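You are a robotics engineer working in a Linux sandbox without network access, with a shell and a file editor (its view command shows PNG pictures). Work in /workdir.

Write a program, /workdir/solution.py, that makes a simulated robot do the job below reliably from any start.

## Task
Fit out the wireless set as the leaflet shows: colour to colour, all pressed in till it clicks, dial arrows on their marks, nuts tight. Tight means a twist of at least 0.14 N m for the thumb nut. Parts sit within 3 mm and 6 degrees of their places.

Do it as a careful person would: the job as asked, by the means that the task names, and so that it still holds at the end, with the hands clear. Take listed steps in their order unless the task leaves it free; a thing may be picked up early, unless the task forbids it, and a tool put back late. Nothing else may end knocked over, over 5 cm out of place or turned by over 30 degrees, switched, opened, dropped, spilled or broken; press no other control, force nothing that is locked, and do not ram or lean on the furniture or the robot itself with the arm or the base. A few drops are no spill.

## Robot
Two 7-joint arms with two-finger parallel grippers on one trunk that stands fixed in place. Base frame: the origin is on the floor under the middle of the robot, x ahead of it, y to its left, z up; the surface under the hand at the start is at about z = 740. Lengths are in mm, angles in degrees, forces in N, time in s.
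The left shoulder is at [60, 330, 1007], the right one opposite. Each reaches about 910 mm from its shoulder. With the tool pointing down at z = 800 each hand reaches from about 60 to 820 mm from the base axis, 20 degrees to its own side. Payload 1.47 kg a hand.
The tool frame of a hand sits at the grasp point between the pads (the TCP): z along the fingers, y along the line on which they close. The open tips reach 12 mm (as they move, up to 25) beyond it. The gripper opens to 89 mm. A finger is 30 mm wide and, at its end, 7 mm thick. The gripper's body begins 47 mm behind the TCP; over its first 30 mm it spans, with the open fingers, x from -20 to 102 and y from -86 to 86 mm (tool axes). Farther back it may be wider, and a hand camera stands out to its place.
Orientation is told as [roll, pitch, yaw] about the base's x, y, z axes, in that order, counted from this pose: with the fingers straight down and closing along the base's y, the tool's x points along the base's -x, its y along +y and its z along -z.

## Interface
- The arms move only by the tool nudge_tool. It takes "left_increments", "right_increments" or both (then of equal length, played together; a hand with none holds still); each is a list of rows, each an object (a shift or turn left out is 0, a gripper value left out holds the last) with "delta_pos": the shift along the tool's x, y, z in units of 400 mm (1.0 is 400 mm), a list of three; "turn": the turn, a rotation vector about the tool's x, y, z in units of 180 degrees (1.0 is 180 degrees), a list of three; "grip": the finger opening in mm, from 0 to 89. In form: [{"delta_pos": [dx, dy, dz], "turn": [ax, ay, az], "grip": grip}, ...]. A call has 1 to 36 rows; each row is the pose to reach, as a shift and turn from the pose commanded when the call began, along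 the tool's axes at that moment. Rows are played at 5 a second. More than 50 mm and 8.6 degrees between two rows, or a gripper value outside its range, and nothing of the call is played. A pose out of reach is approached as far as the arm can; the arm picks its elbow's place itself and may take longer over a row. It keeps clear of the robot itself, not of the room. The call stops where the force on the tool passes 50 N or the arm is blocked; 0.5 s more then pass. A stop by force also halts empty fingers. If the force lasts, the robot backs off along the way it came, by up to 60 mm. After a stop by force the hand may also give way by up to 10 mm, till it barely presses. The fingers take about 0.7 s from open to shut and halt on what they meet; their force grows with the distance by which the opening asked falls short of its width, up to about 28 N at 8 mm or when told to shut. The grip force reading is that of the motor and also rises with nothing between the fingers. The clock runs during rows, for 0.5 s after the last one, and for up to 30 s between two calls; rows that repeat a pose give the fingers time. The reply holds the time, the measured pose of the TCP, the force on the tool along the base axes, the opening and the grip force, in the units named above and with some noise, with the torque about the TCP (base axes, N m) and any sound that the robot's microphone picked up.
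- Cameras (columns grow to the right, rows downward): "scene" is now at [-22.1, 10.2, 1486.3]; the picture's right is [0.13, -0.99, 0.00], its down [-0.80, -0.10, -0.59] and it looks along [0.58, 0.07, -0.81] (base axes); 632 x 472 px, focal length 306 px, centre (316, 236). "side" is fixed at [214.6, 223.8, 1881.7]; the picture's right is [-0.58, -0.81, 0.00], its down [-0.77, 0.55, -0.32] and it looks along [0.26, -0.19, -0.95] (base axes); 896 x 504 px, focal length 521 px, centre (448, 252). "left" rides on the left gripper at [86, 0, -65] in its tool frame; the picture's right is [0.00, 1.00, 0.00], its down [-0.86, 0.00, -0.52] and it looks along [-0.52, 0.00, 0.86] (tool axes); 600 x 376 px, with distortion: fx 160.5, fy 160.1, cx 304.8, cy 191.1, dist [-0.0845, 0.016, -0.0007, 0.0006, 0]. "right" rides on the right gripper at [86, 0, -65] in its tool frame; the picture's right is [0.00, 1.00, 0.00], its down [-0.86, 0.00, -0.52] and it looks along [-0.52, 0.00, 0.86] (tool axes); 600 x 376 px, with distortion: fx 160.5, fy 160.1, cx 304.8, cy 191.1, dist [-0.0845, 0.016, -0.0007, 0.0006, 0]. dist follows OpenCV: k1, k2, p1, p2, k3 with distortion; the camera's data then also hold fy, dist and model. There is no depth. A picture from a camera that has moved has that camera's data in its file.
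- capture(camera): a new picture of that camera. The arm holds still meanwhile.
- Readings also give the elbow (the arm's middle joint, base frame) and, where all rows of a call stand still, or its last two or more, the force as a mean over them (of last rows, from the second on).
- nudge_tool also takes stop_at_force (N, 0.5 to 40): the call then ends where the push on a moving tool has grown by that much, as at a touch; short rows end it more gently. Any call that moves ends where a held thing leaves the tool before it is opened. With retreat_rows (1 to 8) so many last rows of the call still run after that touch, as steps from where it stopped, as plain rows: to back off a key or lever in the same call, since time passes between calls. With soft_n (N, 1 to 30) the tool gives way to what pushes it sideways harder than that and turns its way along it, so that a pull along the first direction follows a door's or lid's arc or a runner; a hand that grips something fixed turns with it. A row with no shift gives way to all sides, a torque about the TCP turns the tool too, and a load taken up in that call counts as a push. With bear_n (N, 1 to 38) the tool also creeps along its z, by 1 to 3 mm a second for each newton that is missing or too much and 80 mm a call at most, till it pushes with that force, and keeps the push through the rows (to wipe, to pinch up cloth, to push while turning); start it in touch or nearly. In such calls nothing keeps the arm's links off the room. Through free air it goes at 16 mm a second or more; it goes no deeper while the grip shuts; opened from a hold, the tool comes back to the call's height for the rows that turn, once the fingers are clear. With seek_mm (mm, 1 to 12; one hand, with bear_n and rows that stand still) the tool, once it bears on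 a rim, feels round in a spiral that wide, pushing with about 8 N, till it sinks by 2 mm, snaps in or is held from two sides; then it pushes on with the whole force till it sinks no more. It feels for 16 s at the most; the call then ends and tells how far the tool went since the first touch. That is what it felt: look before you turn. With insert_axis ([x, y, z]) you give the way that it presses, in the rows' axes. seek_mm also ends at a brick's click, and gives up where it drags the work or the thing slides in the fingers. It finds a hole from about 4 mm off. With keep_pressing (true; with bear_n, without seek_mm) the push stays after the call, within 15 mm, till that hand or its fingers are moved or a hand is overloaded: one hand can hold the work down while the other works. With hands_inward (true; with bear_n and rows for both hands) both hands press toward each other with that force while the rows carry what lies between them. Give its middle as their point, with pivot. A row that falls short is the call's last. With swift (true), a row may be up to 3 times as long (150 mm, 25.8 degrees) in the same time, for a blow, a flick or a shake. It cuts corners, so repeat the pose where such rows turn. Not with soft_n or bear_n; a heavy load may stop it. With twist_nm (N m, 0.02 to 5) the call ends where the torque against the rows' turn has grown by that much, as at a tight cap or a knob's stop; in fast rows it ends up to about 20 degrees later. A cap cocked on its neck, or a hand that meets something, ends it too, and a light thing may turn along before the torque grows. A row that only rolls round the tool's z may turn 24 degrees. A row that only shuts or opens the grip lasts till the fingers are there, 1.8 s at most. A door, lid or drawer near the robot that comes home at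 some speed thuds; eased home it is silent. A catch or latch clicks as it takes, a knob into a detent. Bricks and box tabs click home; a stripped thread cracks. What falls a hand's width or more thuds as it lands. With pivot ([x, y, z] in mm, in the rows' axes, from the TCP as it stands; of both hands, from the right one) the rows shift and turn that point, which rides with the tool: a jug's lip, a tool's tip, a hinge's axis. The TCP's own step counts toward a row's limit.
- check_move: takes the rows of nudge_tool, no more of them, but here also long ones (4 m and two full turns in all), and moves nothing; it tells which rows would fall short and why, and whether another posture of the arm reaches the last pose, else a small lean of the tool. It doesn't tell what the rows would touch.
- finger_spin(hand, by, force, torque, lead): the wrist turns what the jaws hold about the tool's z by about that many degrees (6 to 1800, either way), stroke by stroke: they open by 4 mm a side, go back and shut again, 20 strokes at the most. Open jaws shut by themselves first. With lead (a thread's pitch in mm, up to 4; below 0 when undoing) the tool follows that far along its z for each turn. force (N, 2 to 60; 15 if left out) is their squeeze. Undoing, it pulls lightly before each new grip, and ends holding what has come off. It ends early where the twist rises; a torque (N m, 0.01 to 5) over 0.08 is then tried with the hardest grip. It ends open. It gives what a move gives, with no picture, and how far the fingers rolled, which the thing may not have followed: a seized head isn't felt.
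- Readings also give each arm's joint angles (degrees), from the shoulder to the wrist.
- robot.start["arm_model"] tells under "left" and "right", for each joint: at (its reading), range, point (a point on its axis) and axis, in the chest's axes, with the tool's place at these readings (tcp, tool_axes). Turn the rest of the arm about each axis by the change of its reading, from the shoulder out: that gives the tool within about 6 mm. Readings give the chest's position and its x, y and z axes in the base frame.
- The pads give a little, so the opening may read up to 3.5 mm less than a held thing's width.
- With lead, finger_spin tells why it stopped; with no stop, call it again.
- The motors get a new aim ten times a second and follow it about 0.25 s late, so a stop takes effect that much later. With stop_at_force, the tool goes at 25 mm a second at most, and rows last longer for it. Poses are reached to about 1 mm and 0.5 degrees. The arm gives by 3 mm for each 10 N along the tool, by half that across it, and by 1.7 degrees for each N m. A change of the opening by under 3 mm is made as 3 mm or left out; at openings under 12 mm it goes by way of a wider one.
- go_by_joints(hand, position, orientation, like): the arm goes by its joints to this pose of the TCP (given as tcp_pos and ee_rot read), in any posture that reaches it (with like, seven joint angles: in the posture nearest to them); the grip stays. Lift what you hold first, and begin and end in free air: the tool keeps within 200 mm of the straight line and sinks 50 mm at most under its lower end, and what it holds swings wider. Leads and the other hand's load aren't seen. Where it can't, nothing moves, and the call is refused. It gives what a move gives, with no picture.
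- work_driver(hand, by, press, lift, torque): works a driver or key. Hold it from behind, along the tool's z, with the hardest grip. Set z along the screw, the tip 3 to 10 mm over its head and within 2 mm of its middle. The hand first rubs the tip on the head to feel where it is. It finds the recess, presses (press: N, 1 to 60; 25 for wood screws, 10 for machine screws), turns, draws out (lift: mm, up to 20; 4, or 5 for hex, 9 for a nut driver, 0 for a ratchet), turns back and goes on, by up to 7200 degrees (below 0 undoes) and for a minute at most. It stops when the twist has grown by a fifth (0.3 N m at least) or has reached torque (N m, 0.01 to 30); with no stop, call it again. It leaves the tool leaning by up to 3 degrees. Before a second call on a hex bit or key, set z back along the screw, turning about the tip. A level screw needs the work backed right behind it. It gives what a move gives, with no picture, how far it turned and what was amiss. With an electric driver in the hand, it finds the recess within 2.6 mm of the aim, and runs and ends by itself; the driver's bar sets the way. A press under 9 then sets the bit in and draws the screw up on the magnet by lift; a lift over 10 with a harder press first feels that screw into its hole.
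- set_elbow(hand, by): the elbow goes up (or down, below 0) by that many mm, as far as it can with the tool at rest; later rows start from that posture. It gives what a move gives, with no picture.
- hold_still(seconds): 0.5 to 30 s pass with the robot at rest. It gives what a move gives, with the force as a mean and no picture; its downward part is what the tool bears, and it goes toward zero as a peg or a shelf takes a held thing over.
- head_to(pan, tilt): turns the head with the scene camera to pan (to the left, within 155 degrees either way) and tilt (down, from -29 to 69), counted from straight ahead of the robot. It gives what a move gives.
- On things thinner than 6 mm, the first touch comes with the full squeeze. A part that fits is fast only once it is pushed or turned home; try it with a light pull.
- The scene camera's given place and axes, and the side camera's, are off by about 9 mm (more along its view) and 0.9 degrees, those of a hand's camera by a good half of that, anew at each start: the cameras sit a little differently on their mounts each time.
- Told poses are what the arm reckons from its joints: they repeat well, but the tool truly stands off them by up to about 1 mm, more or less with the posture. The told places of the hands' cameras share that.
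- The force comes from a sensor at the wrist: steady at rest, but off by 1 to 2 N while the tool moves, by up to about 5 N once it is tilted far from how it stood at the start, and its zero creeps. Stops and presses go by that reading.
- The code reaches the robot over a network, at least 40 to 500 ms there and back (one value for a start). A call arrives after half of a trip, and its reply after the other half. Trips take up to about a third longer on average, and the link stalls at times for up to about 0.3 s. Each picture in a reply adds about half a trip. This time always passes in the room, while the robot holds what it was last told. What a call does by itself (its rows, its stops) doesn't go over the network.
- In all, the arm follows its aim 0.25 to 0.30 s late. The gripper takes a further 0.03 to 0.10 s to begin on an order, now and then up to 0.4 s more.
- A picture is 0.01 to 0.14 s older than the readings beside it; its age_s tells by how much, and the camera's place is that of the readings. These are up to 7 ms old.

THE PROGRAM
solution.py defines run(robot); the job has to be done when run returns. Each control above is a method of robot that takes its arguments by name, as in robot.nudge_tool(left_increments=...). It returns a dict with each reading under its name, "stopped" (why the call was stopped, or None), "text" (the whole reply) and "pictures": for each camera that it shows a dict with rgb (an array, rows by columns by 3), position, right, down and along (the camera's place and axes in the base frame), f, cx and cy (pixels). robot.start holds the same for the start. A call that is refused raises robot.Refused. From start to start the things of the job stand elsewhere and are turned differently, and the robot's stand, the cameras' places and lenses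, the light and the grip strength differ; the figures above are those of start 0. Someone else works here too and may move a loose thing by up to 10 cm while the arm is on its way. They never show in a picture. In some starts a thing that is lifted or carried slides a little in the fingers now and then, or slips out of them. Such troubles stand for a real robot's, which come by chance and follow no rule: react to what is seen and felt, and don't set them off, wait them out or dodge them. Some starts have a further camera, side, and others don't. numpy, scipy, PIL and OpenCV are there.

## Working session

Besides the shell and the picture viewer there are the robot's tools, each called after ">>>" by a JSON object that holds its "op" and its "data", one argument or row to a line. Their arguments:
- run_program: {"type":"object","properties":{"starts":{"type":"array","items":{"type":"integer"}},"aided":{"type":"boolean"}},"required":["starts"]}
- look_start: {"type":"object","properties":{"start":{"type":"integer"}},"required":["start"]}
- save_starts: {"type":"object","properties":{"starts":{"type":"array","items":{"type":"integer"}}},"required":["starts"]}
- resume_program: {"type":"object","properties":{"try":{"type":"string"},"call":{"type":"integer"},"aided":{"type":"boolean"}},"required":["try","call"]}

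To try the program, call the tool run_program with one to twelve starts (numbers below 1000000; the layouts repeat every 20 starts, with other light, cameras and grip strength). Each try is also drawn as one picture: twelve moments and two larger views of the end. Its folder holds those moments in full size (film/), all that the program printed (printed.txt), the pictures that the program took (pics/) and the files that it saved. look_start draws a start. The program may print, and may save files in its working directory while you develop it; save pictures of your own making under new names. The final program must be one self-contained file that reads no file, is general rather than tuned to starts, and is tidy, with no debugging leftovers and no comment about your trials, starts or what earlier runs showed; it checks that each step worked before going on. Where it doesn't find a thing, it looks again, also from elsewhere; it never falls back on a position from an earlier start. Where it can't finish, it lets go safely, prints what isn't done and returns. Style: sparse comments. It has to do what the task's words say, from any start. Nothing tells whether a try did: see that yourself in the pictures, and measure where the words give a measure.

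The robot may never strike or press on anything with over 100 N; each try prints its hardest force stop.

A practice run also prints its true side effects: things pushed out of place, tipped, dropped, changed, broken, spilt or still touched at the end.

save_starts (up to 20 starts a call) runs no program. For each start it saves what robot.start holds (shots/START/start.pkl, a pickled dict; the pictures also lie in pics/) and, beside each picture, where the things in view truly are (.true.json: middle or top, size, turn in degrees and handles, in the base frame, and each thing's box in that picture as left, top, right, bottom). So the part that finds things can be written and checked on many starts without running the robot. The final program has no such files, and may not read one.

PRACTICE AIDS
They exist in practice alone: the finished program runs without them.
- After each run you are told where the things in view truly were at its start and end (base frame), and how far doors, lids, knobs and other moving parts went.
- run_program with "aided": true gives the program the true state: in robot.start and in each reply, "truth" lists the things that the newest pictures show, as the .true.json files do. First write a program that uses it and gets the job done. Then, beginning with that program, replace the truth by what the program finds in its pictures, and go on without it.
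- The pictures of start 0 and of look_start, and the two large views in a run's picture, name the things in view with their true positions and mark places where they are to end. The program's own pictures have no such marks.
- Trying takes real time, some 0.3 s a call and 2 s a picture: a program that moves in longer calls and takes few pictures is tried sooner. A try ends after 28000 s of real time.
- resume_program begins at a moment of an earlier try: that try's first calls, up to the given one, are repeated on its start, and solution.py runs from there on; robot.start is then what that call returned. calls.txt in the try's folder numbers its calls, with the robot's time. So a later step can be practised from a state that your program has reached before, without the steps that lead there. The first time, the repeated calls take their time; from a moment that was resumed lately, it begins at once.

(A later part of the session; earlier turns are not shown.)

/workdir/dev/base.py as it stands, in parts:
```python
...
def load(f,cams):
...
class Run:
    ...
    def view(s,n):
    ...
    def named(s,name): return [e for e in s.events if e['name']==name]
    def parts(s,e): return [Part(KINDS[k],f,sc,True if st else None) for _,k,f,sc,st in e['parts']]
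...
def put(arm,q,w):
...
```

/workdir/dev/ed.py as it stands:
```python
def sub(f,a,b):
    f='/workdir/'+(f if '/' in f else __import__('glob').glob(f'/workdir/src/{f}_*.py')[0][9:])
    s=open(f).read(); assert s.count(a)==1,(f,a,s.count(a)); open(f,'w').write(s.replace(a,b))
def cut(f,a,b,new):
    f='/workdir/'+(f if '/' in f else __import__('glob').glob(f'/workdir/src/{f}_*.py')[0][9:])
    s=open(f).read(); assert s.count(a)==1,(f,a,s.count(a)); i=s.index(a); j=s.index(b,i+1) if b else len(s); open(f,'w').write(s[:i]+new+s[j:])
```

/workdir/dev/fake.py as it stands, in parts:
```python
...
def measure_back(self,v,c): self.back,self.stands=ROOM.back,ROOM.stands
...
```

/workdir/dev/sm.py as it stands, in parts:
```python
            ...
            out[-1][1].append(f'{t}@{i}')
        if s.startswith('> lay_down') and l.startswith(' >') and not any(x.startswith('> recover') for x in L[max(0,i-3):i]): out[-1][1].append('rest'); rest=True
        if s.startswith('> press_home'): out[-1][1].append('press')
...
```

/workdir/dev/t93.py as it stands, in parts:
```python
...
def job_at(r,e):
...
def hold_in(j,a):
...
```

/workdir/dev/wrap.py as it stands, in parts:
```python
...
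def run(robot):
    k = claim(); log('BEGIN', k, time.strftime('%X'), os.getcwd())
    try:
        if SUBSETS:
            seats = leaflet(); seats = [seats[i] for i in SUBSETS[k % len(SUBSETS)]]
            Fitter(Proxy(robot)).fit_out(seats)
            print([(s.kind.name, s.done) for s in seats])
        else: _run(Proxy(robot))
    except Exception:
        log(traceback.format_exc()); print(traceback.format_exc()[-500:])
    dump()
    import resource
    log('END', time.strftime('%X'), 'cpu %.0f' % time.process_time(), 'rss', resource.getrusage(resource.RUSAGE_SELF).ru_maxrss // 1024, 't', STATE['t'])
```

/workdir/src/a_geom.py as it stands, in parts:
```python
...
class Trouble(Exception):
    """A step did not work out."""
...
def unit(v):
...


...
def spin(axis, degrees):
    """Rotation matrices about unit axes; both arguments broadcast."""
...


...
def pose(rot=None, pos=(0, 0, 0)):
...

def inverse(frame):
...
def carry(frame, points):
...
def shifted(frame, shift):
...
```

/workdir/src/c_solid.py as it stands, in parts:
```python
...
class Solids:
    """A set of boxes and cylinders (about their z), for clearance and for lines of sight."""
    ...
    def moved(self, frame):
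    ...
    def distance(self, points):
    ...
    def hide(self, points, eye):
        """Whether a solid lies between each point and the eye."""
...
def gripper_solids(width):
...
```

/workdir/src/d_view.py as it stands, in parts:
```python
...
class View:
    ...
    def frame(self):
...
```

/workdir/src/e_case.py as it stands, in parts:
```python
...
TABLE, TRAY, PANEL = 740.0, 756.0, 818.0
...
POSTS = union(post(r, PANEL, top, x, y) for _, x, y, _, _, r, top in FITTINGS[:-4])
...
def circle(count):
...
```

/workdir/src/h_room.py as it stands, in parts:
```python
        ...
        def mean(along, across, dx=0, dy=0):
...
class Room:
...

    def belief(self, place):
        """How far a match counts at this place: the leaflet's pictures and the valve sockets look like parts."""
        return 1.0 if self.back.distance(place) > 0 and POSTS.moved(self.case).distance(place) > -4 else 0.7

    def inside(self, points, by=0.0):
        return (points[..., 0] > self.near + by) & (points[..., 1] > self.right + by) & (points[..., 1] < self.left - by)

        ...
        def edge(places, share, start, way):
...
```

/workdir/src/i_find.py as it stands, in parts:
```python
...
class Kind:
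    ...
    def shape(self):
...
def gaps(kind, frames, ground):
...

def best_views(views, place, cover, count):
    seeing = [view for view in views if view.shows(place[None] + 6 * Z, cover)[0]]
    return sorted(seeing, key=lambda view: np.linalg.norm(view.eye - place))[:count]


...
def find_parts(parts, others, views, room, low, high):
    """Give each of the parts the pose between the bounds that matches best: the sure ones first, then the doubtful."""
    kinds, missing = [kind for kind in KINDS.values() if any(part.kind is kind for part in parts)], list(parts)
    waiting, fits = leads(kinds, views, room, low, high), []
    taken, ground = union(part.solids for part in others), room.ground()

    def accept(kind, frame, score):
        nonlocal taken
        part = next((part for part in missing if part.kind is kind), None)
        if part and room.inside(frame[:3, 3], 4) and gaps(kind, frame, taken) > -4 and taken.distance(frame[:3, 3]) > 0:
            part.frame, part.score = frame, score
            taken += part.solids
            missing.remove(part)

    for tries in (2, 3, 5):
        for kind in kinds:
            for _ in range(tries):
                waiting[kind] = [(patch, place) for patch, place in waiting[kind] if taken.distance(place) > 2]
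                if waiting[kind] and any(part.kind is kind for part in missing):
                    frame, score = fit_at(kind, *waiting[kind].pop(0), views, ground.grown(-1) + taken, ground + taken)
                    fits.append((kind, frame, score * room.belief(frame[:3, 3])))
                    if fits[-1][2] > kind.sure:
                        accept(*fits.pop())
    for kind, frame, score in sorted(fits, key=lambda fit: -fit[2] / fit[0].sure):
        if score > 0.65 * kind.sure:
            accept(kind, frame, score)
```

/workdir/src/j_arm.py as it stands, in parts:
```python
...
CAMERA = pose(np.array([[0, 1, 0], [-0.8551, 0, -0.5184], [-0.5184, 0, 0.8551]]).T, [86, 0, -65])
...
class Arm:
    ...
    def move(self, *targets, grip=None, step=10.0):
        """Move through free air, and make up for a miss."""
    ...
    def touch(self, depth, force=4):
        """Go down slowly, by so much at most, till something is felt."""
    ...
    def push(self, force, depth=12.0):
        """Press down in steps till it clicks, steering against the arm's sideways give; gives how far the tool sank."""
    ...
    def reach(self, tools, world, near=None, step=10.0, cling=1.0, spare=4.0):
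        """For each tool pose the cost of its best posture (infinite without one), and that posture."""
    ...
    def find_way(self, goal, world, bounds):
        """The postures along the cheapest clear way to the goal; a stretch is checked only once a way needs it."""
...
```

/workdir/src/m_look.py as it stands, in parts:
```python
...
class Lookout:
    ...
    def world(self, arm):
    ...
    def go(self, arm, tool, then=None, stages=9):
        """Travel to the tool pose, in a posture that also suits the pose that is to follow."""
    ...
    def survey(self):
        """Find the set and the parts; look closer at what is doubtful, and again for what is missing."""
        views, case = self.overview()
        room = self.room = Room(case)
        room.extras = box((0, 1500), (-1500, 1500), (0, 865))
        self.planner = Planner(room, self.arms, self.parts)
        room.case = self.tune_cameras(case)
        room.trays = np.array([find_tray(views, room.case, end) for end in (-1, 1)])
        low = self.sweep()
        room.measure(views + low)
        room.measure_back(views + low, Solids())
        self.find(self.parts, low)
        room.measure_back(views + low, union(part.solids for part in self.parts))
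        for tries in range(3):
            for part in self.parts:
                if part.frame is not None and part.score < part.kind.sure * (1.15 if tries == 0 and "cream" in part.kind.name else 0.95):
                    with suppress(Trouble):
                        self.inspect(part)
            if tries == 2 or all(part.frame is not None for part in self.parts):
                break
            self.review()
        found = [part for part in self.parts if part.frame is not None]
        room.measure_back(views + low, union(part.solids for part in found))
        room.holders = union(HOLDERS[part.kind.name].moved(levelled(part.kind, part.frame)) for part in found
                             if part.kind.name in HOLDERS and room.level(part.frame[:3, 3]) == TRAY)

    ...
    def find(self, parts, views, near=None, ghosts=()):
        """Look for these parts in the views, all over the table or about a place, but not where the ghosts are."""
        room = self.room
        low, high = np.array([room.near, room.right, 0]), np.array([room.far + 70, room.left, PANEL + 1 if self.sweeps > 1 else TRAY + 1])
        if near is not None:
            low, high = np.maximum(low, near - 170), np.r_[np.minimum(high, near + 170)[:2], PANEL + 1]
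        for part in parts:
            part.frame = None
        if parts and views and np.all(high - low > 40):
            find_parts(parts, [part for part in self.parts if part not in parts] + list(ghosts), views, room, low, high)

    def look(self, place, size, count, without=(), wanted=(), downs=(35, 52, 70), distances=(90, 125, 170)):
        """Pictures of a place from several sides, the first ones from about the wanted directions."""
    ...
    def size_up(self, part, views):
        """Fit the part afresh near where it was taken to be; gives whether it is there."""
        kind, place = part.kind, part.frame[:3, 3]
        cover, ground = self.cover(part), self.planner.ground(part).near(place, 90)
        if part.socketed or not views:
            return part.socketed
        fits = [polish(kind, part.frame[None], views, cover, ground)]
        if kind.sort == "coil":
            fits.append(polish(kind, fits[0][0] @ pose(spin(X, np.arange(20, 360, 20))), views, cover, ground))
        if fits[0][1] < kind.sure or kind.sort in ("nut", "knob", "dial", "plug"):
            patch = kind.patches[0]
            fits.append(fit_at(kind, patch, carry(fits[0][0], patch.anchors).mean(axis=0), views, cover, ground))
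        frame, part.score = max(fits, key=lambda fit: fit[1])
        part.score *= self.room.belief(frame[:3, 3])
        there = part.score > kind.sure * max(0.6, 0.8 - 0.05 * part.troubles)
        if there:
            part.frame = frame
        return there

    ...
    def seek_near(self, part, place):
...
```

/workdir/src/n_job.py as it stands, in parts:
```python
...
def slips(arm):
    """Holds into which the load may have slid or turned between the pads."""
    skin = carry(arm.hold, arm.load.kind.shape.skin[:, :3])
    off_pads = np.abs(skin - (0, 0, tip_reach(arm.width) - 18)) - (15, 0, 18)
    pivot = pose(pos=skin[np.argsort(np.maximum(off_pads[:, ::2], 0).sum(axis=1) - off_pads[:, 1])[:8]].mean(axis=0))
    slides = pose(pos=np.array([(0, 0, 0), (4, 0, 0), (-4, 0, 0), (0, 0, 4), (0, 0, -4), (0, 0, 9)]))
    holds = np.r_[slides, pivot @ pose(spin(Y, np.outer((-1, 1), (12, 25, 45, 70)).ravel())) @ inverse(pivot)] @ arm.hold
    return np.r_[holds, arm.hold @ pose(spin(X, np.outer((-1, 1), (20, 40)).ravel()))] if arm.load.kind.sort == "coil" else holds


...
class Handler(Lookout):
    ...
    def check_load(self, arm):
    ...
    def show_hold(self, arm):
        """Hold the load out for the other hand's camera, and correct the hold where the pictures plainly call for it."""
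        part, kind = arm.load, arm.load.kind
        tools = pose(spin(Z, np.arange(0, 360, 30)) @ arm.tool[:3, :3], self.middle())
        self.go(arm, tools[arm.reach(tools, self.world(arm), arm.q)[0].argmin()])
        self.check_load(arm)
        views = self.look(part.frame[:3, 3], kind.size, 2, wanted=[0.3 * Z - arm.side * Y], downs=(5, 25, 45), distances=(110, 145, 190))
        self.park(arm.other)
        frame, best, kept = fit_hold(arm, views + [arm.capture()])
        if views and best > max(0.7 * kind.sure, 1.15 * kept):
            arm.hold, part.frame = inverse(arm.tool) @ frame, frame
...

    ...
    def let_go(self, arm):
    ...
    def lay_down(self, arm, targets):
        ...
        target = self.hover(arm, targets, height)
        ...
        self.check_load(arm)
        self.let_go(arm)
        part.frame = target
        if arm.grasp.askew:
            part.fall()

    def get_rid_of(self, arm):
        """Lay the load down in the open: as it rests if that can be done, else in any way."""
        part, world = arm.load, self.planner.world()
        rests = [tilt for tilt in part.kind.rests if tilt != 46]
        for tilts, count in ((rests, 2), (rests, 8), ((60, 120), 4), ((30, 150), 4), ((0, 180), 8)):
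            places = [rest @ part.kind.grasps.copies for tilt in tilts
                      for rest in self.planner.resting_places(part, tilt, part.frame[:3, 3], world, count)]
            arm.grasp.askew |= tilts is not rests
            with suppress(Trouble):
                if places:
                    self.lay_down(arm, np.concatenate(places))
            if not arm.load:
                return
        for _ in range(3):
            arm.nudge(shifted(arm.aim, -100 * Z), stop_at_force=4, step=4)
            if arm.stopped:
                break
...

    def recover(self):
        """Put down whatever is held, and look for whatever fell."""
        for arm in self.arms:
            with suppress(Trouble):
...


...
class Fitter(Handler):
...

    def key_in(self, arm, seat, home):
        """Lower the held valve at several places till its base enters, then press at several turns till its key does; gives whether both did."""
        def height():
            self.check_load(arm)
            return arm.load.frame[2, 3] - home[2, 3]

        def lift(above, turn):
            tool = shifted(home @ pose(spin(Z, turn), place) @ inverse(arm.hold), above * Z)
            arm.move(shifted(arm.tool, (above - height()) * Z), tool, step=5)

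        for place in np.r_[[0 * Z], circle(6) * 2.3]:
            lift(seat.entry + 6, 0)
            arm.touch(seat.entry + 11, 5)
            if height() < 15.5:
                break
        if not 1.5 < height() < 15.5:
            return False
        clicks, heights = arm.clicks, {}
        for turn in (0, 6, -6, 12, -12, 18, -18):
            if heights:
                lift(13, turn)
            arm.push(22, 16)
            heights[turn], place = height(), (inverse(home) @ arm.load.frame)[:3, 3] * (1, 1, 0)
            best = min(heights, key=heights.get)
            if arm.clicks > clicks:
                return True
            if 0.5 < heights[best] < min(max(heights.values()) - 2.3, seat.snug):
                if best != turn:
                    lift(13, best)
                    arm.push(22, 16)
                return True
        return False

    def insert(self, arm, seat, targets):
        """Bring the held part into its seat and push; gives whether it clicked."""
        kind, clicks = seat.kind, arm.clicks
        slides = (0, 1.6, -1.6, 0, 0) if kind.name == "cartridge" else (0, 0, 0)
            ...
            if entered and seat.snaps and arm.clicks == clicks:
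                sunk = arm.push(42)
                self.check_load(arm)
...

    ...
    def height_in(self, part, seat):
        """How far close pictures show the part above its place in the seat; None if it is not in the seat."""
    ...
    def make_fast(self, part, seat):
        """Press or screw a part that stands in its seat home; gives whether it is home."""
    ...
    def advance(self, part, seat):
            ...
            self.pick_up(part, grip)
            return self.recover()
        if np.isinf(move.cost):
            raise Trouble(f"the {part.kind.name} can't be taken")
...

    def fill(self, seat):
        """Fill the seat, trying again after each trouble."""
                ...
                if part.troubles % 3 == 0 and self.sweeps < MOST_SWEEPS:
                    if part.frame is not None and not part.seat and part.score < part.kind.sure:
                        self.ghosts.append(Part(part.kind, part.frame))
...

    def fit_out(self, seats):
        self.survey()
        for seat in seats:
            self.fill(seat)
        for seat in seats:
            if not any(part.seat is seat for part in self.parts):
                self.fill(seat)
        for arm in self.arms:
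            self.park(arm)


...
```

View /tmp/a.png

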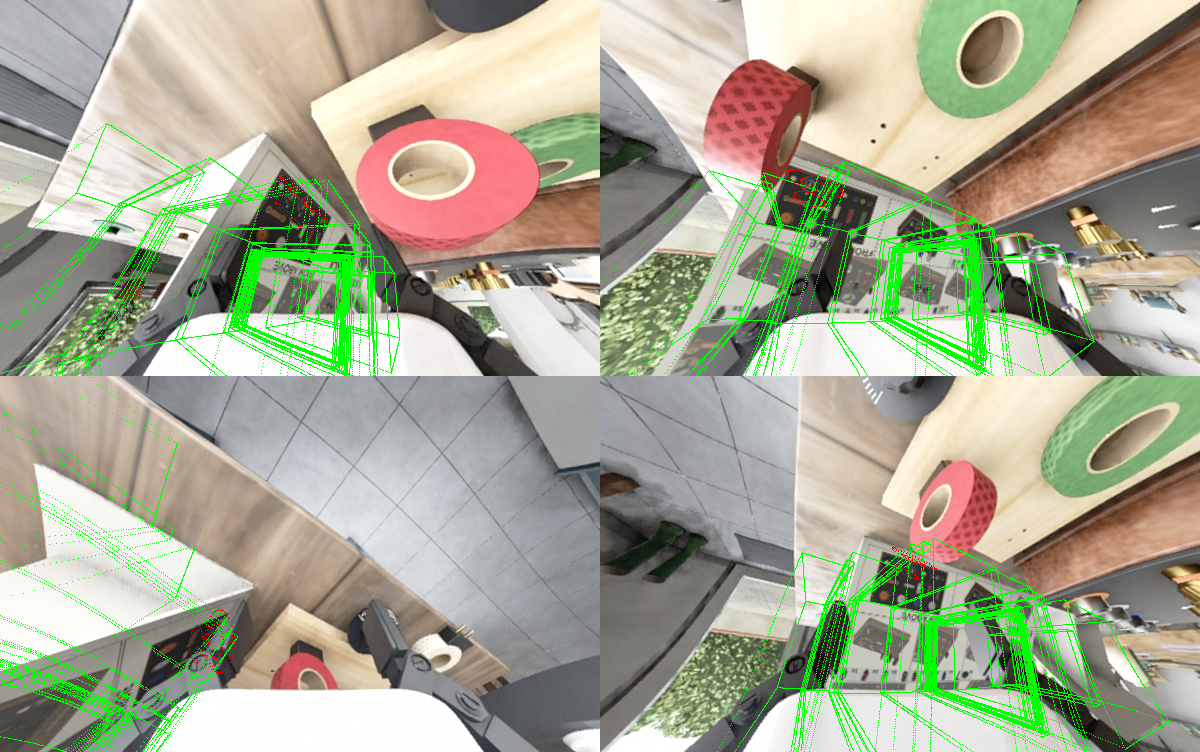

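```bash
cd /workdir && cat > /tmp/e1.py <<'EOF'
exec(open('/workdir/dev/ed.py').read())
# 1 table edge, 5 leaflet ghosts
sub('i',"room.inside(frame[:3, 3], 4) and","room.inside(frame[:3, 3], -8) and")
sub('i',"                    if fits[-1][2] > kind.sure:\n","                    if fits[-1][2] > kind.sure and room.back.distance(frame[:3, 3]) > 30:\n")
sub('m',"np.array([room.near, room.right, 0]), np.array([room.far + 70, room.left, PANEL","np.array([room.near - 12, room.right - 12, 0]), np.array([room.far + 70, room.left + 12, PANEL")
# 2 show_hold
sub('n',"distances=(110, 145, 190))","distances=(110, 145, 190, 240, 290))")
sub('n',"if views and best > max(0.7 * kind.sure, 1.15 * kept):","if best > max(0.7 * kind.sure, (1.15 if views else 2) * kept):")
# 4 key_in
cut('n',"    def key_in(","    def insert(",'''    def key_in(self, arm, seat, home):
        """Lower the held valve at several places till its base enters, then press at several turns till its key does; gives whether the base did."""
        def height():
            self.check_load(arm)
            return arm.load.frame[2, 3] - home[2, 3]

        def lift(above, turn):
            tool = shifted(home @ pose(spin(Z, turn), place) @ inverse(arm.hold), above * Z)
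            arm.move(shifted(arm.tool, (above - height()) * Z), tool, step=5)

        clicks, rim = arm.clicks, np.inf
        for place in np.r_[[0 * Z], circle(6) * 2.4, circle(12) * 4.6]:
            lift(seat.entry + 6, 0)
            arm.touch(seat.entry + 11, 5)
            touched = height()
            if touched < 1.5:
                return False
            if touched < rim - 2.5:
                arm.push(15, 6)
                if height() < max(touched - 2.5, 8):
                    break
                rim = touched
        else:
            return False
        highest = -np.inf
        for tries, turn in enumerate((0, 6, -6, 12, -12, 18, -18, 0)):
            if arm.clicks > clicks or height() < highest - 2.3:
                break
            if tries:
                place = (inverse(home) @ arm.load.frame)[:3, 3] * (1, 1, 0)
                lift(height() + 6, turn)
            arm.push(22, 16)
            highest = max(highest, height())
        return True

''')
sub('n',"sunk = arm.push(42)","sunk = arm.push(29 if kind.sort == \"valve\" else 42)")
sub('n','''    return np.r_[holds, arm.hold @ pose(spin(X, np.outer((-1, 1), (20, 40)).ravel()))] if arm.load.kind.sort == "coil" else holds
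''','''    if arm.load.kind.sort == "valve":
        return np.r_[holds, pivot @ pose(spin(X, (-10, -5, 5, 10))) @ inverse(pivot) @ arm.hold]
    return np.r_[holds, arm.hold @ pose(spin(X, (-40, -20, 20, 40)))] if arm.load.kind.sort == "coil" else holds
''')
# 3 part left in its seat
sub('n','''    def recover(self):
        """Put down whatever is held, and look for whatever fell."""
''','''    def empty_hands(self):
''')
sub('n','''        for part in self.parts:
            if part.fell_at is not None:
                place, part.fell_at = part.fell_at, None
                self.seek_near(part, place)

''','''
''')
sub('n','''        self.let_go(arm)
        if not (clicked or self.make_fast(part, seat)):
            raise Trouble(f"the {part.kind.name} is not fast")
        part.seat, part.frame = seat, self.room.case @ seat.frame

''','''        self.let_go(arm)
        self.finish(part, seat)

    def finish(self, part, seat):
        if not (part.seat or self.make_fast(part, seat)):
            raise Trouble(f"the {part.kind.name} is not fast")
        part.seat, part.frame = seat, self.room.case @ seat.frame

    def recover(self, seat):
        """Put down whatever is held, and look for whatever fell; it may have stayed in the seat."""
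        self.empty_hands()
        for part in self.parts:
            if part.fell_at is not None:
                place, part.fell_at, part.frame = part.fell_at, None, self.room.case @ seat.frame
                if part.kind is seat.kind and np.linalg.norm(place - part.frame[:3, 3]) < 60 and self.height_in(part, seat) is not None:
                    part.left_in = seat
                    return self.finish(part, seat)
                part.frame = None
                self.seek_near(part, place)

''')
sub('n',"            return self.recover()\n","            return self.recover(seat)\n")
sub('n',"                    self.recover()\n","                    self.recover(seat)\n")
sub('n',"if part.frame is not None and not part.seat and part.score < part.kind.sure:","if part.frame is not None and not part.left_in and part.score < 1.2 * part.kind.sure:")
sub('n','''        for seat in seats:
            self.fill(seat)
        for seat in seats:
            if not any(part.seat is seat for part in self.parts):
                self.fill(seat)
''','''        for seat in seats * 2:
            if not seat.done:
                self.fill(seat)
''')
EOF
python /tmp/e1.py; cat dev/trace.py; cat dev/t93.py; cat src/a_geom.py | sed -n 1,105p
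```

```text
TRACE_LOOK = 'track_case survey sweep find inspect size_up seek_near find_key review'
TRACE_HAND = 'close_on study_hold show_hold let_go hand_over lay_down recover'
TRACE_FIT = 'advance insert key_in feel_in press_home tighten height_in set_arrow'
# offline: which look poses are feasible in show_hold situations
exec(open('/workdir/dev/base.py').read())
def job_at(r,e):
    class R: start=r.start
    j=Fitter(R); j.room=r.room; j.parts=r.parts(e); j.planner=Planner(j.room,j.arms,j.parts)
    for a in j.arms: a.camera=r.cams[a.hand]
    return j
def hold_in(j,a):
    arm=j.arms[HANDS.index(a[1])]; put(arm,a[6],a[3]); arm.hold=a[4]
    arm.load=min([p for p in j.parts if p.kind.name==a[5][1] and p.frame is not None],key=lambda p:np.linalg.norm(p.frame-a[5][2])); arm.load.frame=arm.tool@arm.hold
    o=arm.other; tools=pose(spin(Z,np.arange(0,360,30))@TOOL_DOWN,np.multiply(PARKED,(1,o.side,1))); c,q=o.reach(tools,Solids()); put(o,q[c.argmin()],89)
    return arm
if __name__=='__main__' and len(sys.argv)>1:
  for spec in sys.argv[1:]:
    run,n=spec.split(':'); r=Run(run); e=[e for e in r.named('fit_hold') if e['n0']>int(n)+1][0]; j=job_at(r,e); arm=hold_in(j,e['args'][0]); place=arm.load.frame[:3,3]; size=arm.load.kind.size
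    yaw, down, distance, aside, lower = np.array(list(itertools.product(range(0, 360, 30), (5,25,45), (110,145,190), (-35, 0, 35), (0, 15,30)))).T
    rays=spin(Z, yaw) @ spin(Y, down) @ X; eyes=place-rays*(distance+size)[:,None]; tools=eye_pose(eyes,yaw+aside,down+lower); holder=arm.solids(); w=j.planner.world()+holder.grown(25)+TRUNK
    S=np.r_[finger_spheres(89)[np.r_[0:8, 34:46]], BODY]; a=clearance(tools,S,w)>=15; b=clearance(tools,np.r_[S,BETWEEN_FINGERS],w)>=15
    c=np.isfinite(arm.other.reach(tools,j.room.walls()+holder.grown(30),arm.other.q)[0])
    print(spec,'clear',a.sum(),'filled',b.sum(),'reach',(a&c).sum(),(b&c).sum(),'lower30',(b&c&(lower==30)).sum(),'angle',np.sort(angle_between(-rays,0.3*Z-arm.side*Y)[b&c])[:3], 'rank', np.sort(np.argsort(np.argsort(np.where(b,distance/40+np.abs(aside)/50+angle_between(-rays,0.3*Z-arm.side*Y)/12,1e9)))[b&c])[:5])
"""Fit out the wireless set: link, nuts, cartridge, knobs, dials, plugs, coils, valves."""
import itertools
from contextlib import suppress
from copy import copy
from dataclasses import dataclass, field
from functools import cached_property

import cv2
import numpy as np
from scipy import ndimage
from scipy.optimize import least_squares
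from scipy.sparse.csgraph import dijkstra
from scipy.spatial.transform import Rotation

X, Y, Z = np.eye(3)
HANDS = ("left", "right")
TOOL_DOWN = np.diag([-1.0, 1.0, -1.0])


class Trouble(Exception):
    """A step did not work out."""


# ---------------------------------------------------------------- geometry

def unit(v):
    v = np.asarray(v, float)
    return v / np.maximum(np.linalg.norm(v, axis=-1, keepdims=True), 1e-12)


def dot(a, b):
    return np.sum(np.multiply(a, b), axis=-1)


def wrap(degrees, period=360.0):
    return (degrees + period / 2) % period - period / 2


def spin(axis, degrees):
    """Rotation matrices about unit axes; both arguments broadcast."""
    axis, angle = np.asarray(axis, float), np.radians(degrees)[..., None, None]
    cross = np.cross(np.eye(3), axis[..., None, :])
    return np.eye(3) + np.sin(angle) * cross + (1 - np.cos(angle)) * (cross @ cross)


def turned(rot, v):
    return np.einsum("...ij,...j->...i", rot, v)


def angle_about(axis, a, b):
    return np.degrees(np.arctan2(dot(axis, np.cross(a, b)), dot(a, b) - dot(axis, a) * dot(axis, b)))


def angle_between(a, b):
    return np.degrees(np.arccos(np.clip(dot(unit(a), unit(b)), -1, 1)))


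def align(a, b):
    """The least rotation that takes direction a to direction b."""
    return spin(unit(np.cross(a, b) + 1e-9 * X), angle_between(a, b))


def pose(rot=None, pos=(0, 0, 0)):
    rot, pos = np.eye(3) if rot is None else np.asarray(rot), np.asarray(pos, float)
    out = np.zeros(np.broadcast_shapes(rot.shape[:-2], pos.shape[:-1]) + (4, 4))
    out[..., :3, :3], out[..., :3, 3], out[..., 3, 3] = rot, pos, 1
    return out


def inverse(frame):
    back = np.swapaxes(frame[..., :3, :3], -1, -2)
    return pose(back, -turned(back, frame[..., :3, 3]))


def carry(frame, points):
    return np.asarray(points) @ np.swapaxes(frame[..., :3, :3], -1, -2) + frame[..., None, :3, 3]


def shifted(frame, shift):
    return pose(frame[..., :3, :3], frame[..., :3, 3] + shift)


def twist(six):
    """A pose from a shift (mm) and a rotation vector (degrees)."""
    return pose(Rotation.from_rotvec(six[3:], degrees=True).as_matrix(), six[:3])


def untwist(frame):
    return np.r_[frame[:3, 3], Rotation.from_matrix(frame[:3, :3]).as_rotvec(degrees=True)]


def between(a, b, share):
    return a @ twist(untwist(inverse(a) @ b) * share)


def from_angles(angles):
    return Rotation.from_euler("xyz", angles, degrees=True).as_matrix() @ TOOL_DOWN


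def to_angles(rot):
    m = rot @ TOOL_DOWN
    yaw = np.degrees(np.arctan2(m[1, 0], m[0, 0]))
    m = spin(Z, -yaw) @ m
    return [float(np.degrees(np.arctan2(-m[1, 2], m[1, 1]))), float(np.degrees(np.arctan2(-m[2, 0], m[0, 0]))), float(yaw)]
```

```bash
cd /workdir && cat > /tmp/e2.py <<'EOF'
exec(open('/workdir/dev/ed.py').read())
sub('n',"                    part.left_in = seat\n                    return","                    part.left_in, part.socketed = seat, part.kind.sort == \"valve\"\n                    return")
sub('dev/trace.py',"lay_down recover'","lay_down'")
sub('dev/trace.py',"'advance insert","'recover advance insert")
EOF
python /tmp/e2.py; cat > dev/t97.py <<'EOF'
# offline: which views show_hold would get
import sys; A=sys.argv[1:]; sys.argv=sys.argv[:1]
exec(open('/workdir/dev/t93.py').read())
for run in A:
    r=Run(run)
    for s in r.named('show_hold'):
        es=[e for e in r.named('fit_hold') if s['n0']<=e['n0']<=s.get('n1',0)]
        if not es: continue
        e=es[-1]; j=job_at(r,e); arm=hold_in(j,e['args'][0]); part=arm.load; got=[]
        def peek(a,tool,room=0):
            try:
                w=j.world(a); c,(q,)=a.reach(tool[None],w,a.q,2.5)
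                if np.isinf(c[0]): got.append('x'); return []
                way=a.find_way(q,w,None)
                if len(way)>3: got.append('w'); return []
            except Trouble: got.append('n'); return []
            put(a,q,89); eye=(tool@CAMERA)[:3,3]; d=eye-part.frame[:3,3]
            hid=gripper_solids(arm.width).moved(arm.tool).hide(*np.broadcast_arrays(carry(part.frame,part.kind.shape.skin[::4,:3]),eye)).mean()
            got.append(f'd{np.linalg.norm(d):.0f} el{np.degrees(np.arcsin(unit(d)[2])):.0f} hid{hid:.2f}')
            class V: camera=a.camera
            return [V]
        j.peek=peek
        j.look(part.frame[:3,3],part.kind.size,2,wanted=[0.3*Z-arm.side*Y],downs=(5,25,45),distances=(110,145,190,240,290))
        print(run[-3:],part.kind.name,arm.hand,'toolz',arm.tool[:3,2].round(1),'had',len(e['args'][1])-1,got)
EOF
time python dev/t97.py 016_start714 016_start707 016_start702 016_start717 2>&1 | cut -c1-170
```

```text
714 nut left toolz [ 0.  0. -1.] had 0 ['d253 el5 hid0.00', 'd253 el5 hid0.32']
714 nut left toolz [ 0. -0. -1.] had 0 ['d253 el5 hid0.00', 'd303 el25 hid0.00']
714 nut left toolz [ 0. -0. -1.] had 0 ['d253 el5 hid0.00', 'd253 el5 hid0.32']
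714 nut left toolz [ 0.  0. -1.] had 2 ['d203 el5 hid0.37', 'd303 el45 hid0.21']
714 nut left toolz [ 0.  0. -1.] had 1 ['d253 el5 hid0.05', 'd303 el45 hid0.37']
714 nut left toolz [-0. -0. -1.] had 2 ['d253 el5 hid0.16', 'd253 el5 hid0.00']
714 nut left toolz [ 0.  0. -1.] had 0 ['d253 el5 hid0.00', 'd303 el45 hid0.32']
714 nut left toolz [-0.  0. -1.] had 0 ['d253 el5 hid0.00', 'd253 el5 hid0.42']
714 nut left toolz [ 0. -0. -1.] had 0 ['d253 el5 hid0.00', 'd303 el25 hid0.00']
714 nut left toolz [ 0.  0. -1.] had 0 ['d253 el5 hid0.05', 'd253 el5 hid0.42']
714 nut left toolz [ 0.  0. -1.] had 0 ['d253 el5 hid0.05', 'd303 el45 hid0.47']
714 nut left toolz [ 0. -0. -1.] had 0 ['d253 el5 hid0.05', 'd303 el45 hid0.42']
714 nut left toolz [ 0. -0. -1.] had 0 ['d253 el5 hid0.05', 'd303 el45 hid0.37']
714 nut left toolz [-0. -0. -1.] had 0 ['d253 el5 hid0.05', 'd303 el25 hid0.05']
714 nut left toolz [ 0. -0. -1.] had 0 ['d253 el5 hid0.05', 'd303 el25 hid0.05']
714 nut left toolz [-0.  0. -1.] had 0 ['d253 el5 hid0.00', 'd303 el45 hid0.47']
714 nut left toolz [ 0.  0. -1.] had 0 ['d253 el5 hid0.00', 'd253 el5 hid0.47']
714 nut left toolz [ 0. -0. -1.] had 0 ['d253 el5 hid0.00', 'd303 el25 hid0.00']
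714 nut left toolz [ 0.  0. -1.] had 2 ['d203 el5 hid0.00', 'd303 el45 hid0.00']
714 nut left toolz [ 0. -0. -1.] had 2 ['d203 el5 hid0.00', 'd303 el45 hid0.00']
714 nut left toolz [-0. -0. -1.] had 2 ['d203 el5 hid0.00', 'd303 el45 hid0.00']
714 nut left toolz [-0.  0. -1.] had 2 ['d203 el5 hid0.00', 'd253 el25 hid0.00']
714 nut left toolz [-0. -0. -1.] had 2 ['d203 el5 hid0.00', 'd303 el45 hid0.00']
714 nut left toolz [ 0. -0. -1.] had 2 ['d203 el5 hid0.00', 'd303 el45 hid0.00']
714 cartridge left toolz [-0. -0. -1.] had 2 ['d219 el25 hid0.11', 'd219 el5 hid0.53']
714 dial left toolz [ 0. -0. -1.] had 2 ['d223 el25 hid0.04', 'd223 el5 hid0.28']
714 red plug left toolz [-0.3 -0.6 -0.7] had 2 ['d209 el25 hid0.07', 'd164 el5 hid0.00']
714 yellow plug left toolz [ 0.7  0.  -0.7] had 2 ['d209 el25 hid0.13', 'd209 el45 hid0.07']
714 blue plug left toolz [ 0.7 -0.4 -0.5] had 2 ['d209 el25 hid0.33', 'd209 el45 hid0.00']
714 red coil left toolz [ 0.4 -0.4 -0.9] had 2 ['d193 el5 hid0.10', 'd193 el25 hid0.13']
714 red coil left toolz [-0.2  0.1 -1. ] had 2 ['d238 el5 hid0.21', 'd238 el5 hid0.15']
714 cream coil left toolz [ 0.  -0.7 -0.7] had 2 ['d189 el25 hid0.08', 'd189 el25 hid0.11']
714 cream coil left toolz [ 0.  0. -1.] had 2 ['d234 el5 hid0.11', 'd234 el5 hid0.17']
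714 silver valve left toolz [-0.1 -0.2 -1. ] had 2 ['d195 el25 hid0.05', 'd240 el5 hid0.17']
714 silver valve left toolz [-0.1 -0.2 -1. ] had 2 ['d195 el25 hid0.03', 'd240 el5 hid0.16']
714 silver valve left toolz [-0. -0. -1.] had 2 ['d195 el5 hid0.12', 'd240 el5 hid0.26']
714 silver valve left toolz [-0.1 -0.2 -1. ] had 2 ['d195 el25 hid0.03', 'd240 el5 hid0.14']
714 orange valve left toolz [ 0.  -0.4 -0.9] had 2 ['d166 el25 hid0.11', 'd201 el5 hid0.05']
707 cartridge left toolz [-0. -0. -1.] had 2 ['d219 el25 hid0.00', 'd219 el5 hid0.42']
707 red plug right toolz [ 0.3 -0.  -0.9] had 2 ['d209 el5 hid0.20', 'd209 el5 hid0.07']
707 yellow plug left toolz [-0.1  0.  -1. ] had 2 ['d209 el5 hid0.07', 'd209 el5 hid0.00']
707 yellow plug left toolz [ 0.1  0.1 -1. ] had 2 ['d209 el5 hid0.00', 'w', 'd259 el25 hid0.00']
707 blue plug left toolz [ 0.1  0.1 -1. ] had 2 ['d259 el5 hid0.73', 'd209 el5 hid0.27']
707 blue plug left toolz [-0.  0. -1.] had 2 ['d259 el5 hid0.33', 'd209 el5 hid0.47']
707 red coil left toolz [ 0.1  0.2 -1. ] had 2 ['d288 el5 hid0.21', 'd238 el5 hid0.15']
707 blue valve right toolz [ 0.  0. -1.] had 2 ['d240 el5 hid0.36', 'd195 el5 hid0.03']
707 blue valve left toolz [ 0. -0. -1.] had 2 ['d240 el5 hid0.24', 'd195 el5 hid0.00']
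707 blue valve left toolz [ 0.  0. -1.] had 2 ['d240 el5 hid0.33', 'd195 el5 hid0.03']
707 blue valve left toolz [-0.  0. -1.] had 2 ['d195 el5 hid0.02', 'd240 el5 hid0.29']
707 blue valve left toolz [ 0.  0. -1.] had 2 ['d240 el5 hid0.24', 'd240 el5 hid0.07']
707 blue valve left toolz [ 0. -0. -1.] had 2 ['d240 el5 hid0.45', 'd195 el5 hid0.03']
707 orange valve left toolz [-0.8 -0.2 -0.5] had 2 ['d201 el5 hid0.23', 'd201 el5 hid0.03']
702 cartridge right toolz [ 0. -0. -1.] had 2 ['d269 el5 hid0.63', 'd219 el5 hid0.58']
702 dial right toolz [-0.3  0.4 -0.9] had 2 ['d178 el25 hid0.20', 'd178 el5 hid0.00']
702 yellow plug left toolz [-0.6 -0.6 -0.6] had 2 ['d209 el25 hid0.13', 'd164 el25 hid0.00']
702 yellow plug right toolz [-0.  0. -1.] had 2 ['d259 el5 hid0.27', 'd209 el5 hid0.27']
702 yellow plug left toolz [ 0.1 -0.5 -0.9] had 2 ['d164 el5 hid0.13', 'd209 el25 hid0.47']
702 blue plug right toolz [ 0.  0. -1.] had 2 ['d259 el5 hid0.40', 'd209 el5 hid0.47']
702 cream coil right toolz [-0.5  0.6 -0.6] had 2 ['d189 el25 hid0.08', 'd189 el5 hid0.08']
702 cream coil right toolz [-0.  0. -1.] had 2 ['d189 el5 hid0.11', 'd189 el5 hid0.08']
717 nut left toolz [ 0.5 -0.9  0.1] had 2 ['d203 el25 hid0.00', 'd203 el45 hid0.00']
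717 knob left toolz [ 0.3  0.1 -1. ] had 2 ['d256 el5 hid0.24', 'd206 el5 hid0.52']
717 knob left toolz [ 0.1  0.3 -1. ] had 0 ['d256 el5 hid0.10']
717 blue plug left toolz [-0.3 -0.6 -0.7] had 2 ['d209 el25 hid0.07', 'd164 el5 hid0.07']
717 cream coil left toolz [-0.3 -0.5 -0.8] had 2 ['d189 el5 hid0.08', 'd189 el5 hid0.08']
717 silver valve left toolz [ 0.7  0.7 -0.3] had 2 ['d290 el5 hid0.47']
717 orange valve left toolz [ 0.5 -0.2 -0.9] had 2 ['d201 el5 hid0.30', 'd246 el5 hid0.25']
real	0m34.329s
user	0m31.955s
sys	0m0.892s
```

```bash
cd /workdir && cat > /tmp/e3.py <<'EOF'
exec(open('/workdir/dev/ed.py').read())
sub('n',"self.go(arm, tools[arm.reach(tools, self.world(arm), arm.q)[0].argmin()])","self.go(arm, tools[np.argmin(arm.reach(tools, self.world(arm), arm.q)[0] + 3 * tools[:, 1, 1] ** 2)])")
EOF
python /tmp/e3.py; cat > dev/t98.py <<'EOF'
# offline: redo the first find of runs, compare with the truth at the start
import sys; A=sys.argv[1:]; sys.argv=sys.argv[:1]
exec(open('/workdir/dev/t93.py').read())
for run in A:
    r=Run(run); e=r.named('find')[0]; j=job_at(r,e); views=[r.view(v[1]) for v in e['args'][1]]
    old=[(a[1],a[2],a[3]) for a in e['after'][0]]
    ov=[r.view(n) for n in r.ids[:4]]
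    j.room.measure_back(ov+views,Solids()); j.room.holders=Solids(); j.sweeps=1
    t=time.process_time(); j.find(j.parts,views); out=[]
    T=json.load(open(glob.glob(f'/workdir/shots/{int(run[-3:])%20}/pics/*scene.true.json')[0]))
    for p,(k,f,s) in zip(j.parts,old):
        d=None if p.frame is None else min([np.linalg.norm(p.frame[:3,3]-o[1][:3,3]) for o in old if o[0]==k and o[1] is not None] or [999])
        if d is None or d>4: out.append(f"{k} new {None if p.frame is None else p.frame[:3,3].round()} {p.score:.2f} old {None if f is None else f[:3,3].round()} {s:.2f}")
    print(run,'cpu %.0f'%(time.process_time()-t),out,flush=True)
EOF
(python dev/t98.py 016_start{717,703,700,702,706,707} > /tmp/o1 2>&1 & python dev/t98.py 016_start{709,710,711,712,714,719} > /tmp/o2 2>&1; wait); cat /tmp/o1 /tmp/o2 | cut -c1-600
```

```text
016_start717 cpu 18 ['yellow plug new [404. 182. 747.] 0.61 old None 0.00']
016_start703 cpu 18 []
016_start700 cpu 20 ['blue plug new None 0.00 old None 0.00']
016_start702 cpu 22 ['cartridge new [348. 129. 750.] 0.57 old [ 505. -204.  766.] 0.68']
016_start706 cpu 26 ['green coil new None 0.00 old None 0.00']
016_start707 cpu 28 []
016_start709 cpu 27 []
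016_start710 cpu 15 []
016_start711 cpu 16 []
016_start712 cpu 23 []
016_start714 cpu 22 []
016_start719 cpu 24 []
```

```bash
cd /workdir && cat > /tmp/e4.py <<'EOF'
exec(open('/workdir/dev/ed.py').read())
sub('i',"if fits[-1][2] > kind.sure and room.back.distance(frame[:3, 3]) > 30:","if fits[-1][2] > kind.sure and room.inside(frame[:3, 3], 10) and room.back.distance(frame[:3, 3]) > 30:")
sub('i','the sure ones first, then the doubtful."""','the sure ones first, then the doubtful and those at the margins."""')
EOF
python /tmp/e4.py; cat > dev/t99.py <<'EOF'
import sys; A=sys.argv[1:]; sys.argv=sys.argv[:1]
exec(open('/workdir/dev/t93.py').read())
r=Run(A[0]); kind=A[1]
_f=fit_at
def fit_at(k,patch,place,*a):
    f,s=_f(k,patch,place,*a)
    if k.name==kind: print('  lead',place.round(),'->',f[:3,3].round(),f[:3,2].round(1),'%.2f'%s,'back %.0f'%j.room.back.distance(f[:3,3]))
    return f,s
for i,e in enumerate(r.named('find')):
    if e['args'][2:] or not any(a[1]==kind for a in e['args'][0]): continue
    j=job_at(r,e); views=[r.view(v[1]) for v in e['args'][1]]; ov=[r.view(n) for n in r.ids[:4]]
    if i==0: j.room.measure_back(ov+views,Solids())
    j.room.holders=Solids(); j.sweeps=1+(i>0)
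    ps=j.parts if i==0 else [p for p in j.parts if p.kind.name==kind and not p.seat]
    print('find',e['n0'],[(a[2][:3,3].round(),round(a[3],2)) for a in e['after'][0] if a[1]==kind and a[2] is not None]); j.find(ps,views)
    print(' now',[(p.frame[:3,3].round(),round(p.score,2)) for p in ps if p.kind.name==kind and p.frame is not None])
EOF
python dev/t99.py 016_start703 dial; python dev/t99.py 016_start702 cartridge
```

```text
find 95 [(array([ 626., -163.,  767.]), np.float64(0.6)), (array([ 807., -164.,  774.]), np.float64(0.46))]
  lead [ 625. -163.  764.] -> [ 626. -163.  767.] [-0.  0.  1.] 0.60 back 174
  lead [ 681. -275.  748.] -> [ 680. -274.  759.] [-0.  -0.3  0.9] 0.35 back 165
  lead [797. -71. 756.] -> [791. -72. 767.] [0. 0. 1.] 0.21 back 11
  lead [ 845. -231.  756.] -> [ 847. -221.  751.] [0. 0. 1.] 0.18 back 36
  lead [ 561. -207.  772.] -> [ 566. -204.  783.] [0. 0. 1.] 0.10 back 240
  lead [ 809. -163.  756.] -> [ 807. -164.  774.] [ 0.9 -0.   0.3] 0.46 back 3
  lead [789. 657. 756.] -> [791. 656. 751.] [ 0. -0.  1.] 0.11 back 3
  lead [ 817. -303.  756.] -> [ 808. -307.  751.] [-0. -0.  1.] 0.10 back 95
  lead [845. 161. 748.] -> [839. 159. 751.] [-0.  0.  1.] 0.17 back -16
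  lead [821. 301. 748.] -> [817. 305. 751.] [-0.  0.  1.] 0.09 back -15
 now [(array([ 626., -163.,  767.]), np.float64(0.6)), (array([ 807., -164.,  774.]), np.float64(0.46))]
find 688 [(array([ 680., -275.,  760.]), np.float64(0.47))]
  lead [ 681. -275.  756.] -> [ 680. -275.  760.] [ 0.  -0.3  1. ] 0.47 back 165
 now [(array([ 680., -275.,  760.]), np.float64(0.47))]
find 102 [(array([ 505., -204.,  766.]), np.float64(0.68))]
  lead [ 350. -321.  748.] -> [ 349. -323.  746.] [ 0. -1.  0.] 0.42 back 454
  lead [350. 771. 748.] -> [350. 783. 746.] [0.2 1.  0. ] 0.38 back 403
  lead [350. 115. 748.] -> [348. 129. 750.] [-0.  1.  0.] 0.57 back 421
  lead [350.  87. 748.] -> [348.  98. 750.] [-0. -1.  0.] 0.57 back 432
  lead [ 350. -165.  748.] -> [ 347. -184.  746.] [ 0.  1. -0.] 0.52 back 433
  lead [ 350. -229.  748.] -> [ 348. -219.  746.] [-0.  1.  0.] 0.53 back 434
  lead [ 350. -141.  748.] -> [ 347. -145.  746.] [-0.  1. -0.] 0.51 back 433
  lead [350. -93. 748.] -> [ 347. -107.  746.] [ 0. -1.  0.] 0.52 back 433
  lead [ 350. -249.  748.] -> [ 348. -241.  746.] [-0.  1. -0.] 0.51 back 436
  lead [ 506. -217.  764.] -> [ 505. -204.  766.] [-0.  1.  0.] 0.68 back 277
 now [(array([ 505., -204.,  766.]), np.float64(0.68))]
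```

```bash
cd /workdir && cat > /tmp/e5.py <<'EOF'
exec(open('/workdir/dev/ed.py').read())
sub('m',"np.array([room.near - 12, room.right - 12, 0]), np.array([room.far + 70, room.left + 12, PANEL","np.array([room.near, room.right, 0]), np.array([room.far + 70, room.left, PANEL")
EOF
python /tmp/e5.py; python dev/t99.py 016_start702 cartridge; python dev/t99.py 016_start717 "yellow plug" | head -12; cat > dev/t100.py <<'EOF'
import sys; A=sys.argv[1:]; sys.argv=sys.argv[:1]
exec(open('/workdir/dev/t93.py').read())
for run in A:
    r=Run(run); e=r.named('find')[0]; views=[r.view(v[1]) for v in e['args'][1]]; ov=[r.view(n) for n in r.ids[:4]]
    final=r.room.back; r.room.measure_back(ov+views,Solids()); s=r.named('advance')[0]
    print(run[-3:],[f"{p.kind.name} {p.frame[:3,3].round()} {p.score:.2f} d{r.room.back.distance(p.frame[:3,3]):.0f}/{final.distance(p.frame[:3,3]):.0f} gap{gaps(p.kind,p.frame,final):.0f}" for p in r.parts(s) if p.frame is not None and r.room.back.distance(p.frame[:3,3])<32],flush=True)
EOF
python dev/t100.py 016_start{700,702,703,706,707,709,710,711,712,714,717,719} 015_start{601,604,605,608,613,615,616,618}
```

```text
find 102 [(array([ 505., -204.,  766.]), np.float64(0.68))]
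  lead [ 506. -217.  764.] -> [ 505. -204.  766.] [-0.  1.  0.] 0.68 back 277
 now [(array([ 505., -204.,  766.]), np.float64(0.68))]
find 93 []
  lead [413. 175. 748.] -> [404. 182. 747.] [ 0.8 -0.6  0. ] 0.61 back 388
  lead [413. 355. 748.] -> [410. 351. 747.] [ 0. -1.  0.] 0.21 back 382
 now [(array([404., 182., 747.]), np.float64(0.61))]
find 146 []
  lead [413. 175. 748.] -> [404. 182. 747.] [ 0.8 -0.6  0. ] 0.62 back 388
  lead [573. 203. 826.] -> [569. 202. 825.] [-0.3 -0.9  0. ] 0.27 back 234
  lead [653. -77. 826.] -> [648. -75. 835.] [-0.4  0.2  0.9] 0.18 back 175
  lead [653.  -5. 826.] -> [652.  -2. 834.] [-0.1  0.5  0.8] 0.20 back 171
  lead [573. 227. 826.] -> [576. 228. 825.] [0.2 1.  0. ] 0.26 back 227
 now [(array([404., 182., 747.]), np.float64(0.62))]
find 205 []
700 []
702 []
703 ['dial [ 807. -164.  774.] 0.46 d3/3 gap-12']
706 ['blue valve [689. 643. 759.] 0.63 d-2/46 gap16']
707 ['blue plug [620. 678. 747.] 0.67 d25/29 gap17', 'blue valve [660. 221. 759.] 0.44 d3/56 gap20']
709 ['cream coil [ 708. -424.  749.] 0.61 d26/61 gap32']
710 ['blue valve [758.  48. 759.] 0.67 d-5/68 gap18']
711 []
712 []
714 []
717 []
719 ['cream coil [792. 287. 782.] 0.42 d6/12 gap-11']
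601 []
604 []
605 []
608 []
613 []
615 ['knob [755. 679. 751.] 0.47 d2/9 gap-3']
616 []
618 []
```

```bash
cd /workdir && cat > /tmp/e6.py <<'EOF'
exec(open('/workdir/dev/ed.py').read())
cut('h',"    def belief(","    def inside(","")
sub('i',"def best_views(",'''def belief(kind, frame, room):
    """How far a match counts in this pose: the leaflet's pictures and the valve sockets look like parts."""
    free = room.back.distance(frame[:3, 3]) > 0 and gaps(kind, frame, room.stands) > -8
    return 1.0 if free and POSTS.moved(room.case).distance(frame[:3, 3]) > -4 else 0.7


def best_views(''')
sub('i',"score * room.belief(frame[:3, 3])","score * belief(kind, frame, room)")
sub('i'," and room.back.distance(frame[:3, 3]) > 30:",":")
sub('i',"and those at the margins.","and those at the edge.")
sub('m',"self.room.belief(frame[:3, 3])","belief(kind, frame, self.room)")
EOF
python /tmp/e6.py; grep -n belief src/*.py dev/*.py | cut -c1-140;  (python dev/t98.py 016_start{717,703,700,702,706,707} 015_start{601,604,605,608} > /tmp/o1 2>&1 & python dev/t98.py 016_start{709,710,711,712,714,719} 015_start{613,615,616,618} > /tmp/o2 2>&1; wait); cat /tmp/o1 /tmp/o2 | cut -c1-600
```

```text
src/i_find.py:123:def belief(kind, frame, room):
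src/i_find.py:227:                    fits.append((kind, frame, score * belief(kind, frame, room)))
src/m_look.py:259:        part.score *= belief(kind, frame, self.room)
dev/solution_016.py:848:    def belief(self, place):
dev/solution_016.py:1109:                    fits.append((kind, frame, score * room.belief(frame[:3, 3])))
dev/solution_016.py:1974:        part.score *= self.room.belief(frame[:3, 3])
dev/t76.py:6:            if f is not None and not any(k==k2 and g is not None and np.linalg.norm(f[:3,3]-g[:3,3])<8 for k2,g,_ in Q): out.ap
dev/t76.py:8:    print(n,out,'valves',[round(float(s),2) for k,f,s in B if 'valve' in k],[ (f[:3,3].round().astype(int).tolist(),room.belief
016_start717 cpu 17 ['yellow plug new [404. 182. 747.] 0.61 old None 0.00']
016_start703 cpu 20 ['dial new [ 680. -274.  759.] 0.35 old [ 807. -164.  774.] 0.46']
016_start700 cpu 25 ['blue plug new None 0.00 old None 0.00']
016_start702 cpu 19 []
016_start706 cpu 24 ['green coil new None 0.00 old None 0.00']
016_start707 cpu 24 ['cream coil new [645. 596. 783.] 0.46 old [644. 647. 783.] 0.47']
015_start601 cpu 20 []
015_start604 cpu 21 []
015_start605 cpu 28 []
015_start608 cpu 15 []
016_start709 cpu 23 []
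016_start710 cpu 14 []
016_start711 cpu 16 []
016_start712 cpu 22 []
016_start714 cpu 21 []
016_start719 cpu 22 ['cream coil new [624. -72. 786.] 0.42 old [791. 288. 786.] 0.44']
015_start613 cpu 26 []
015_start615 cpu 18 []
015_start616 cpu 20 []
015_start618 cpu 17 []
```

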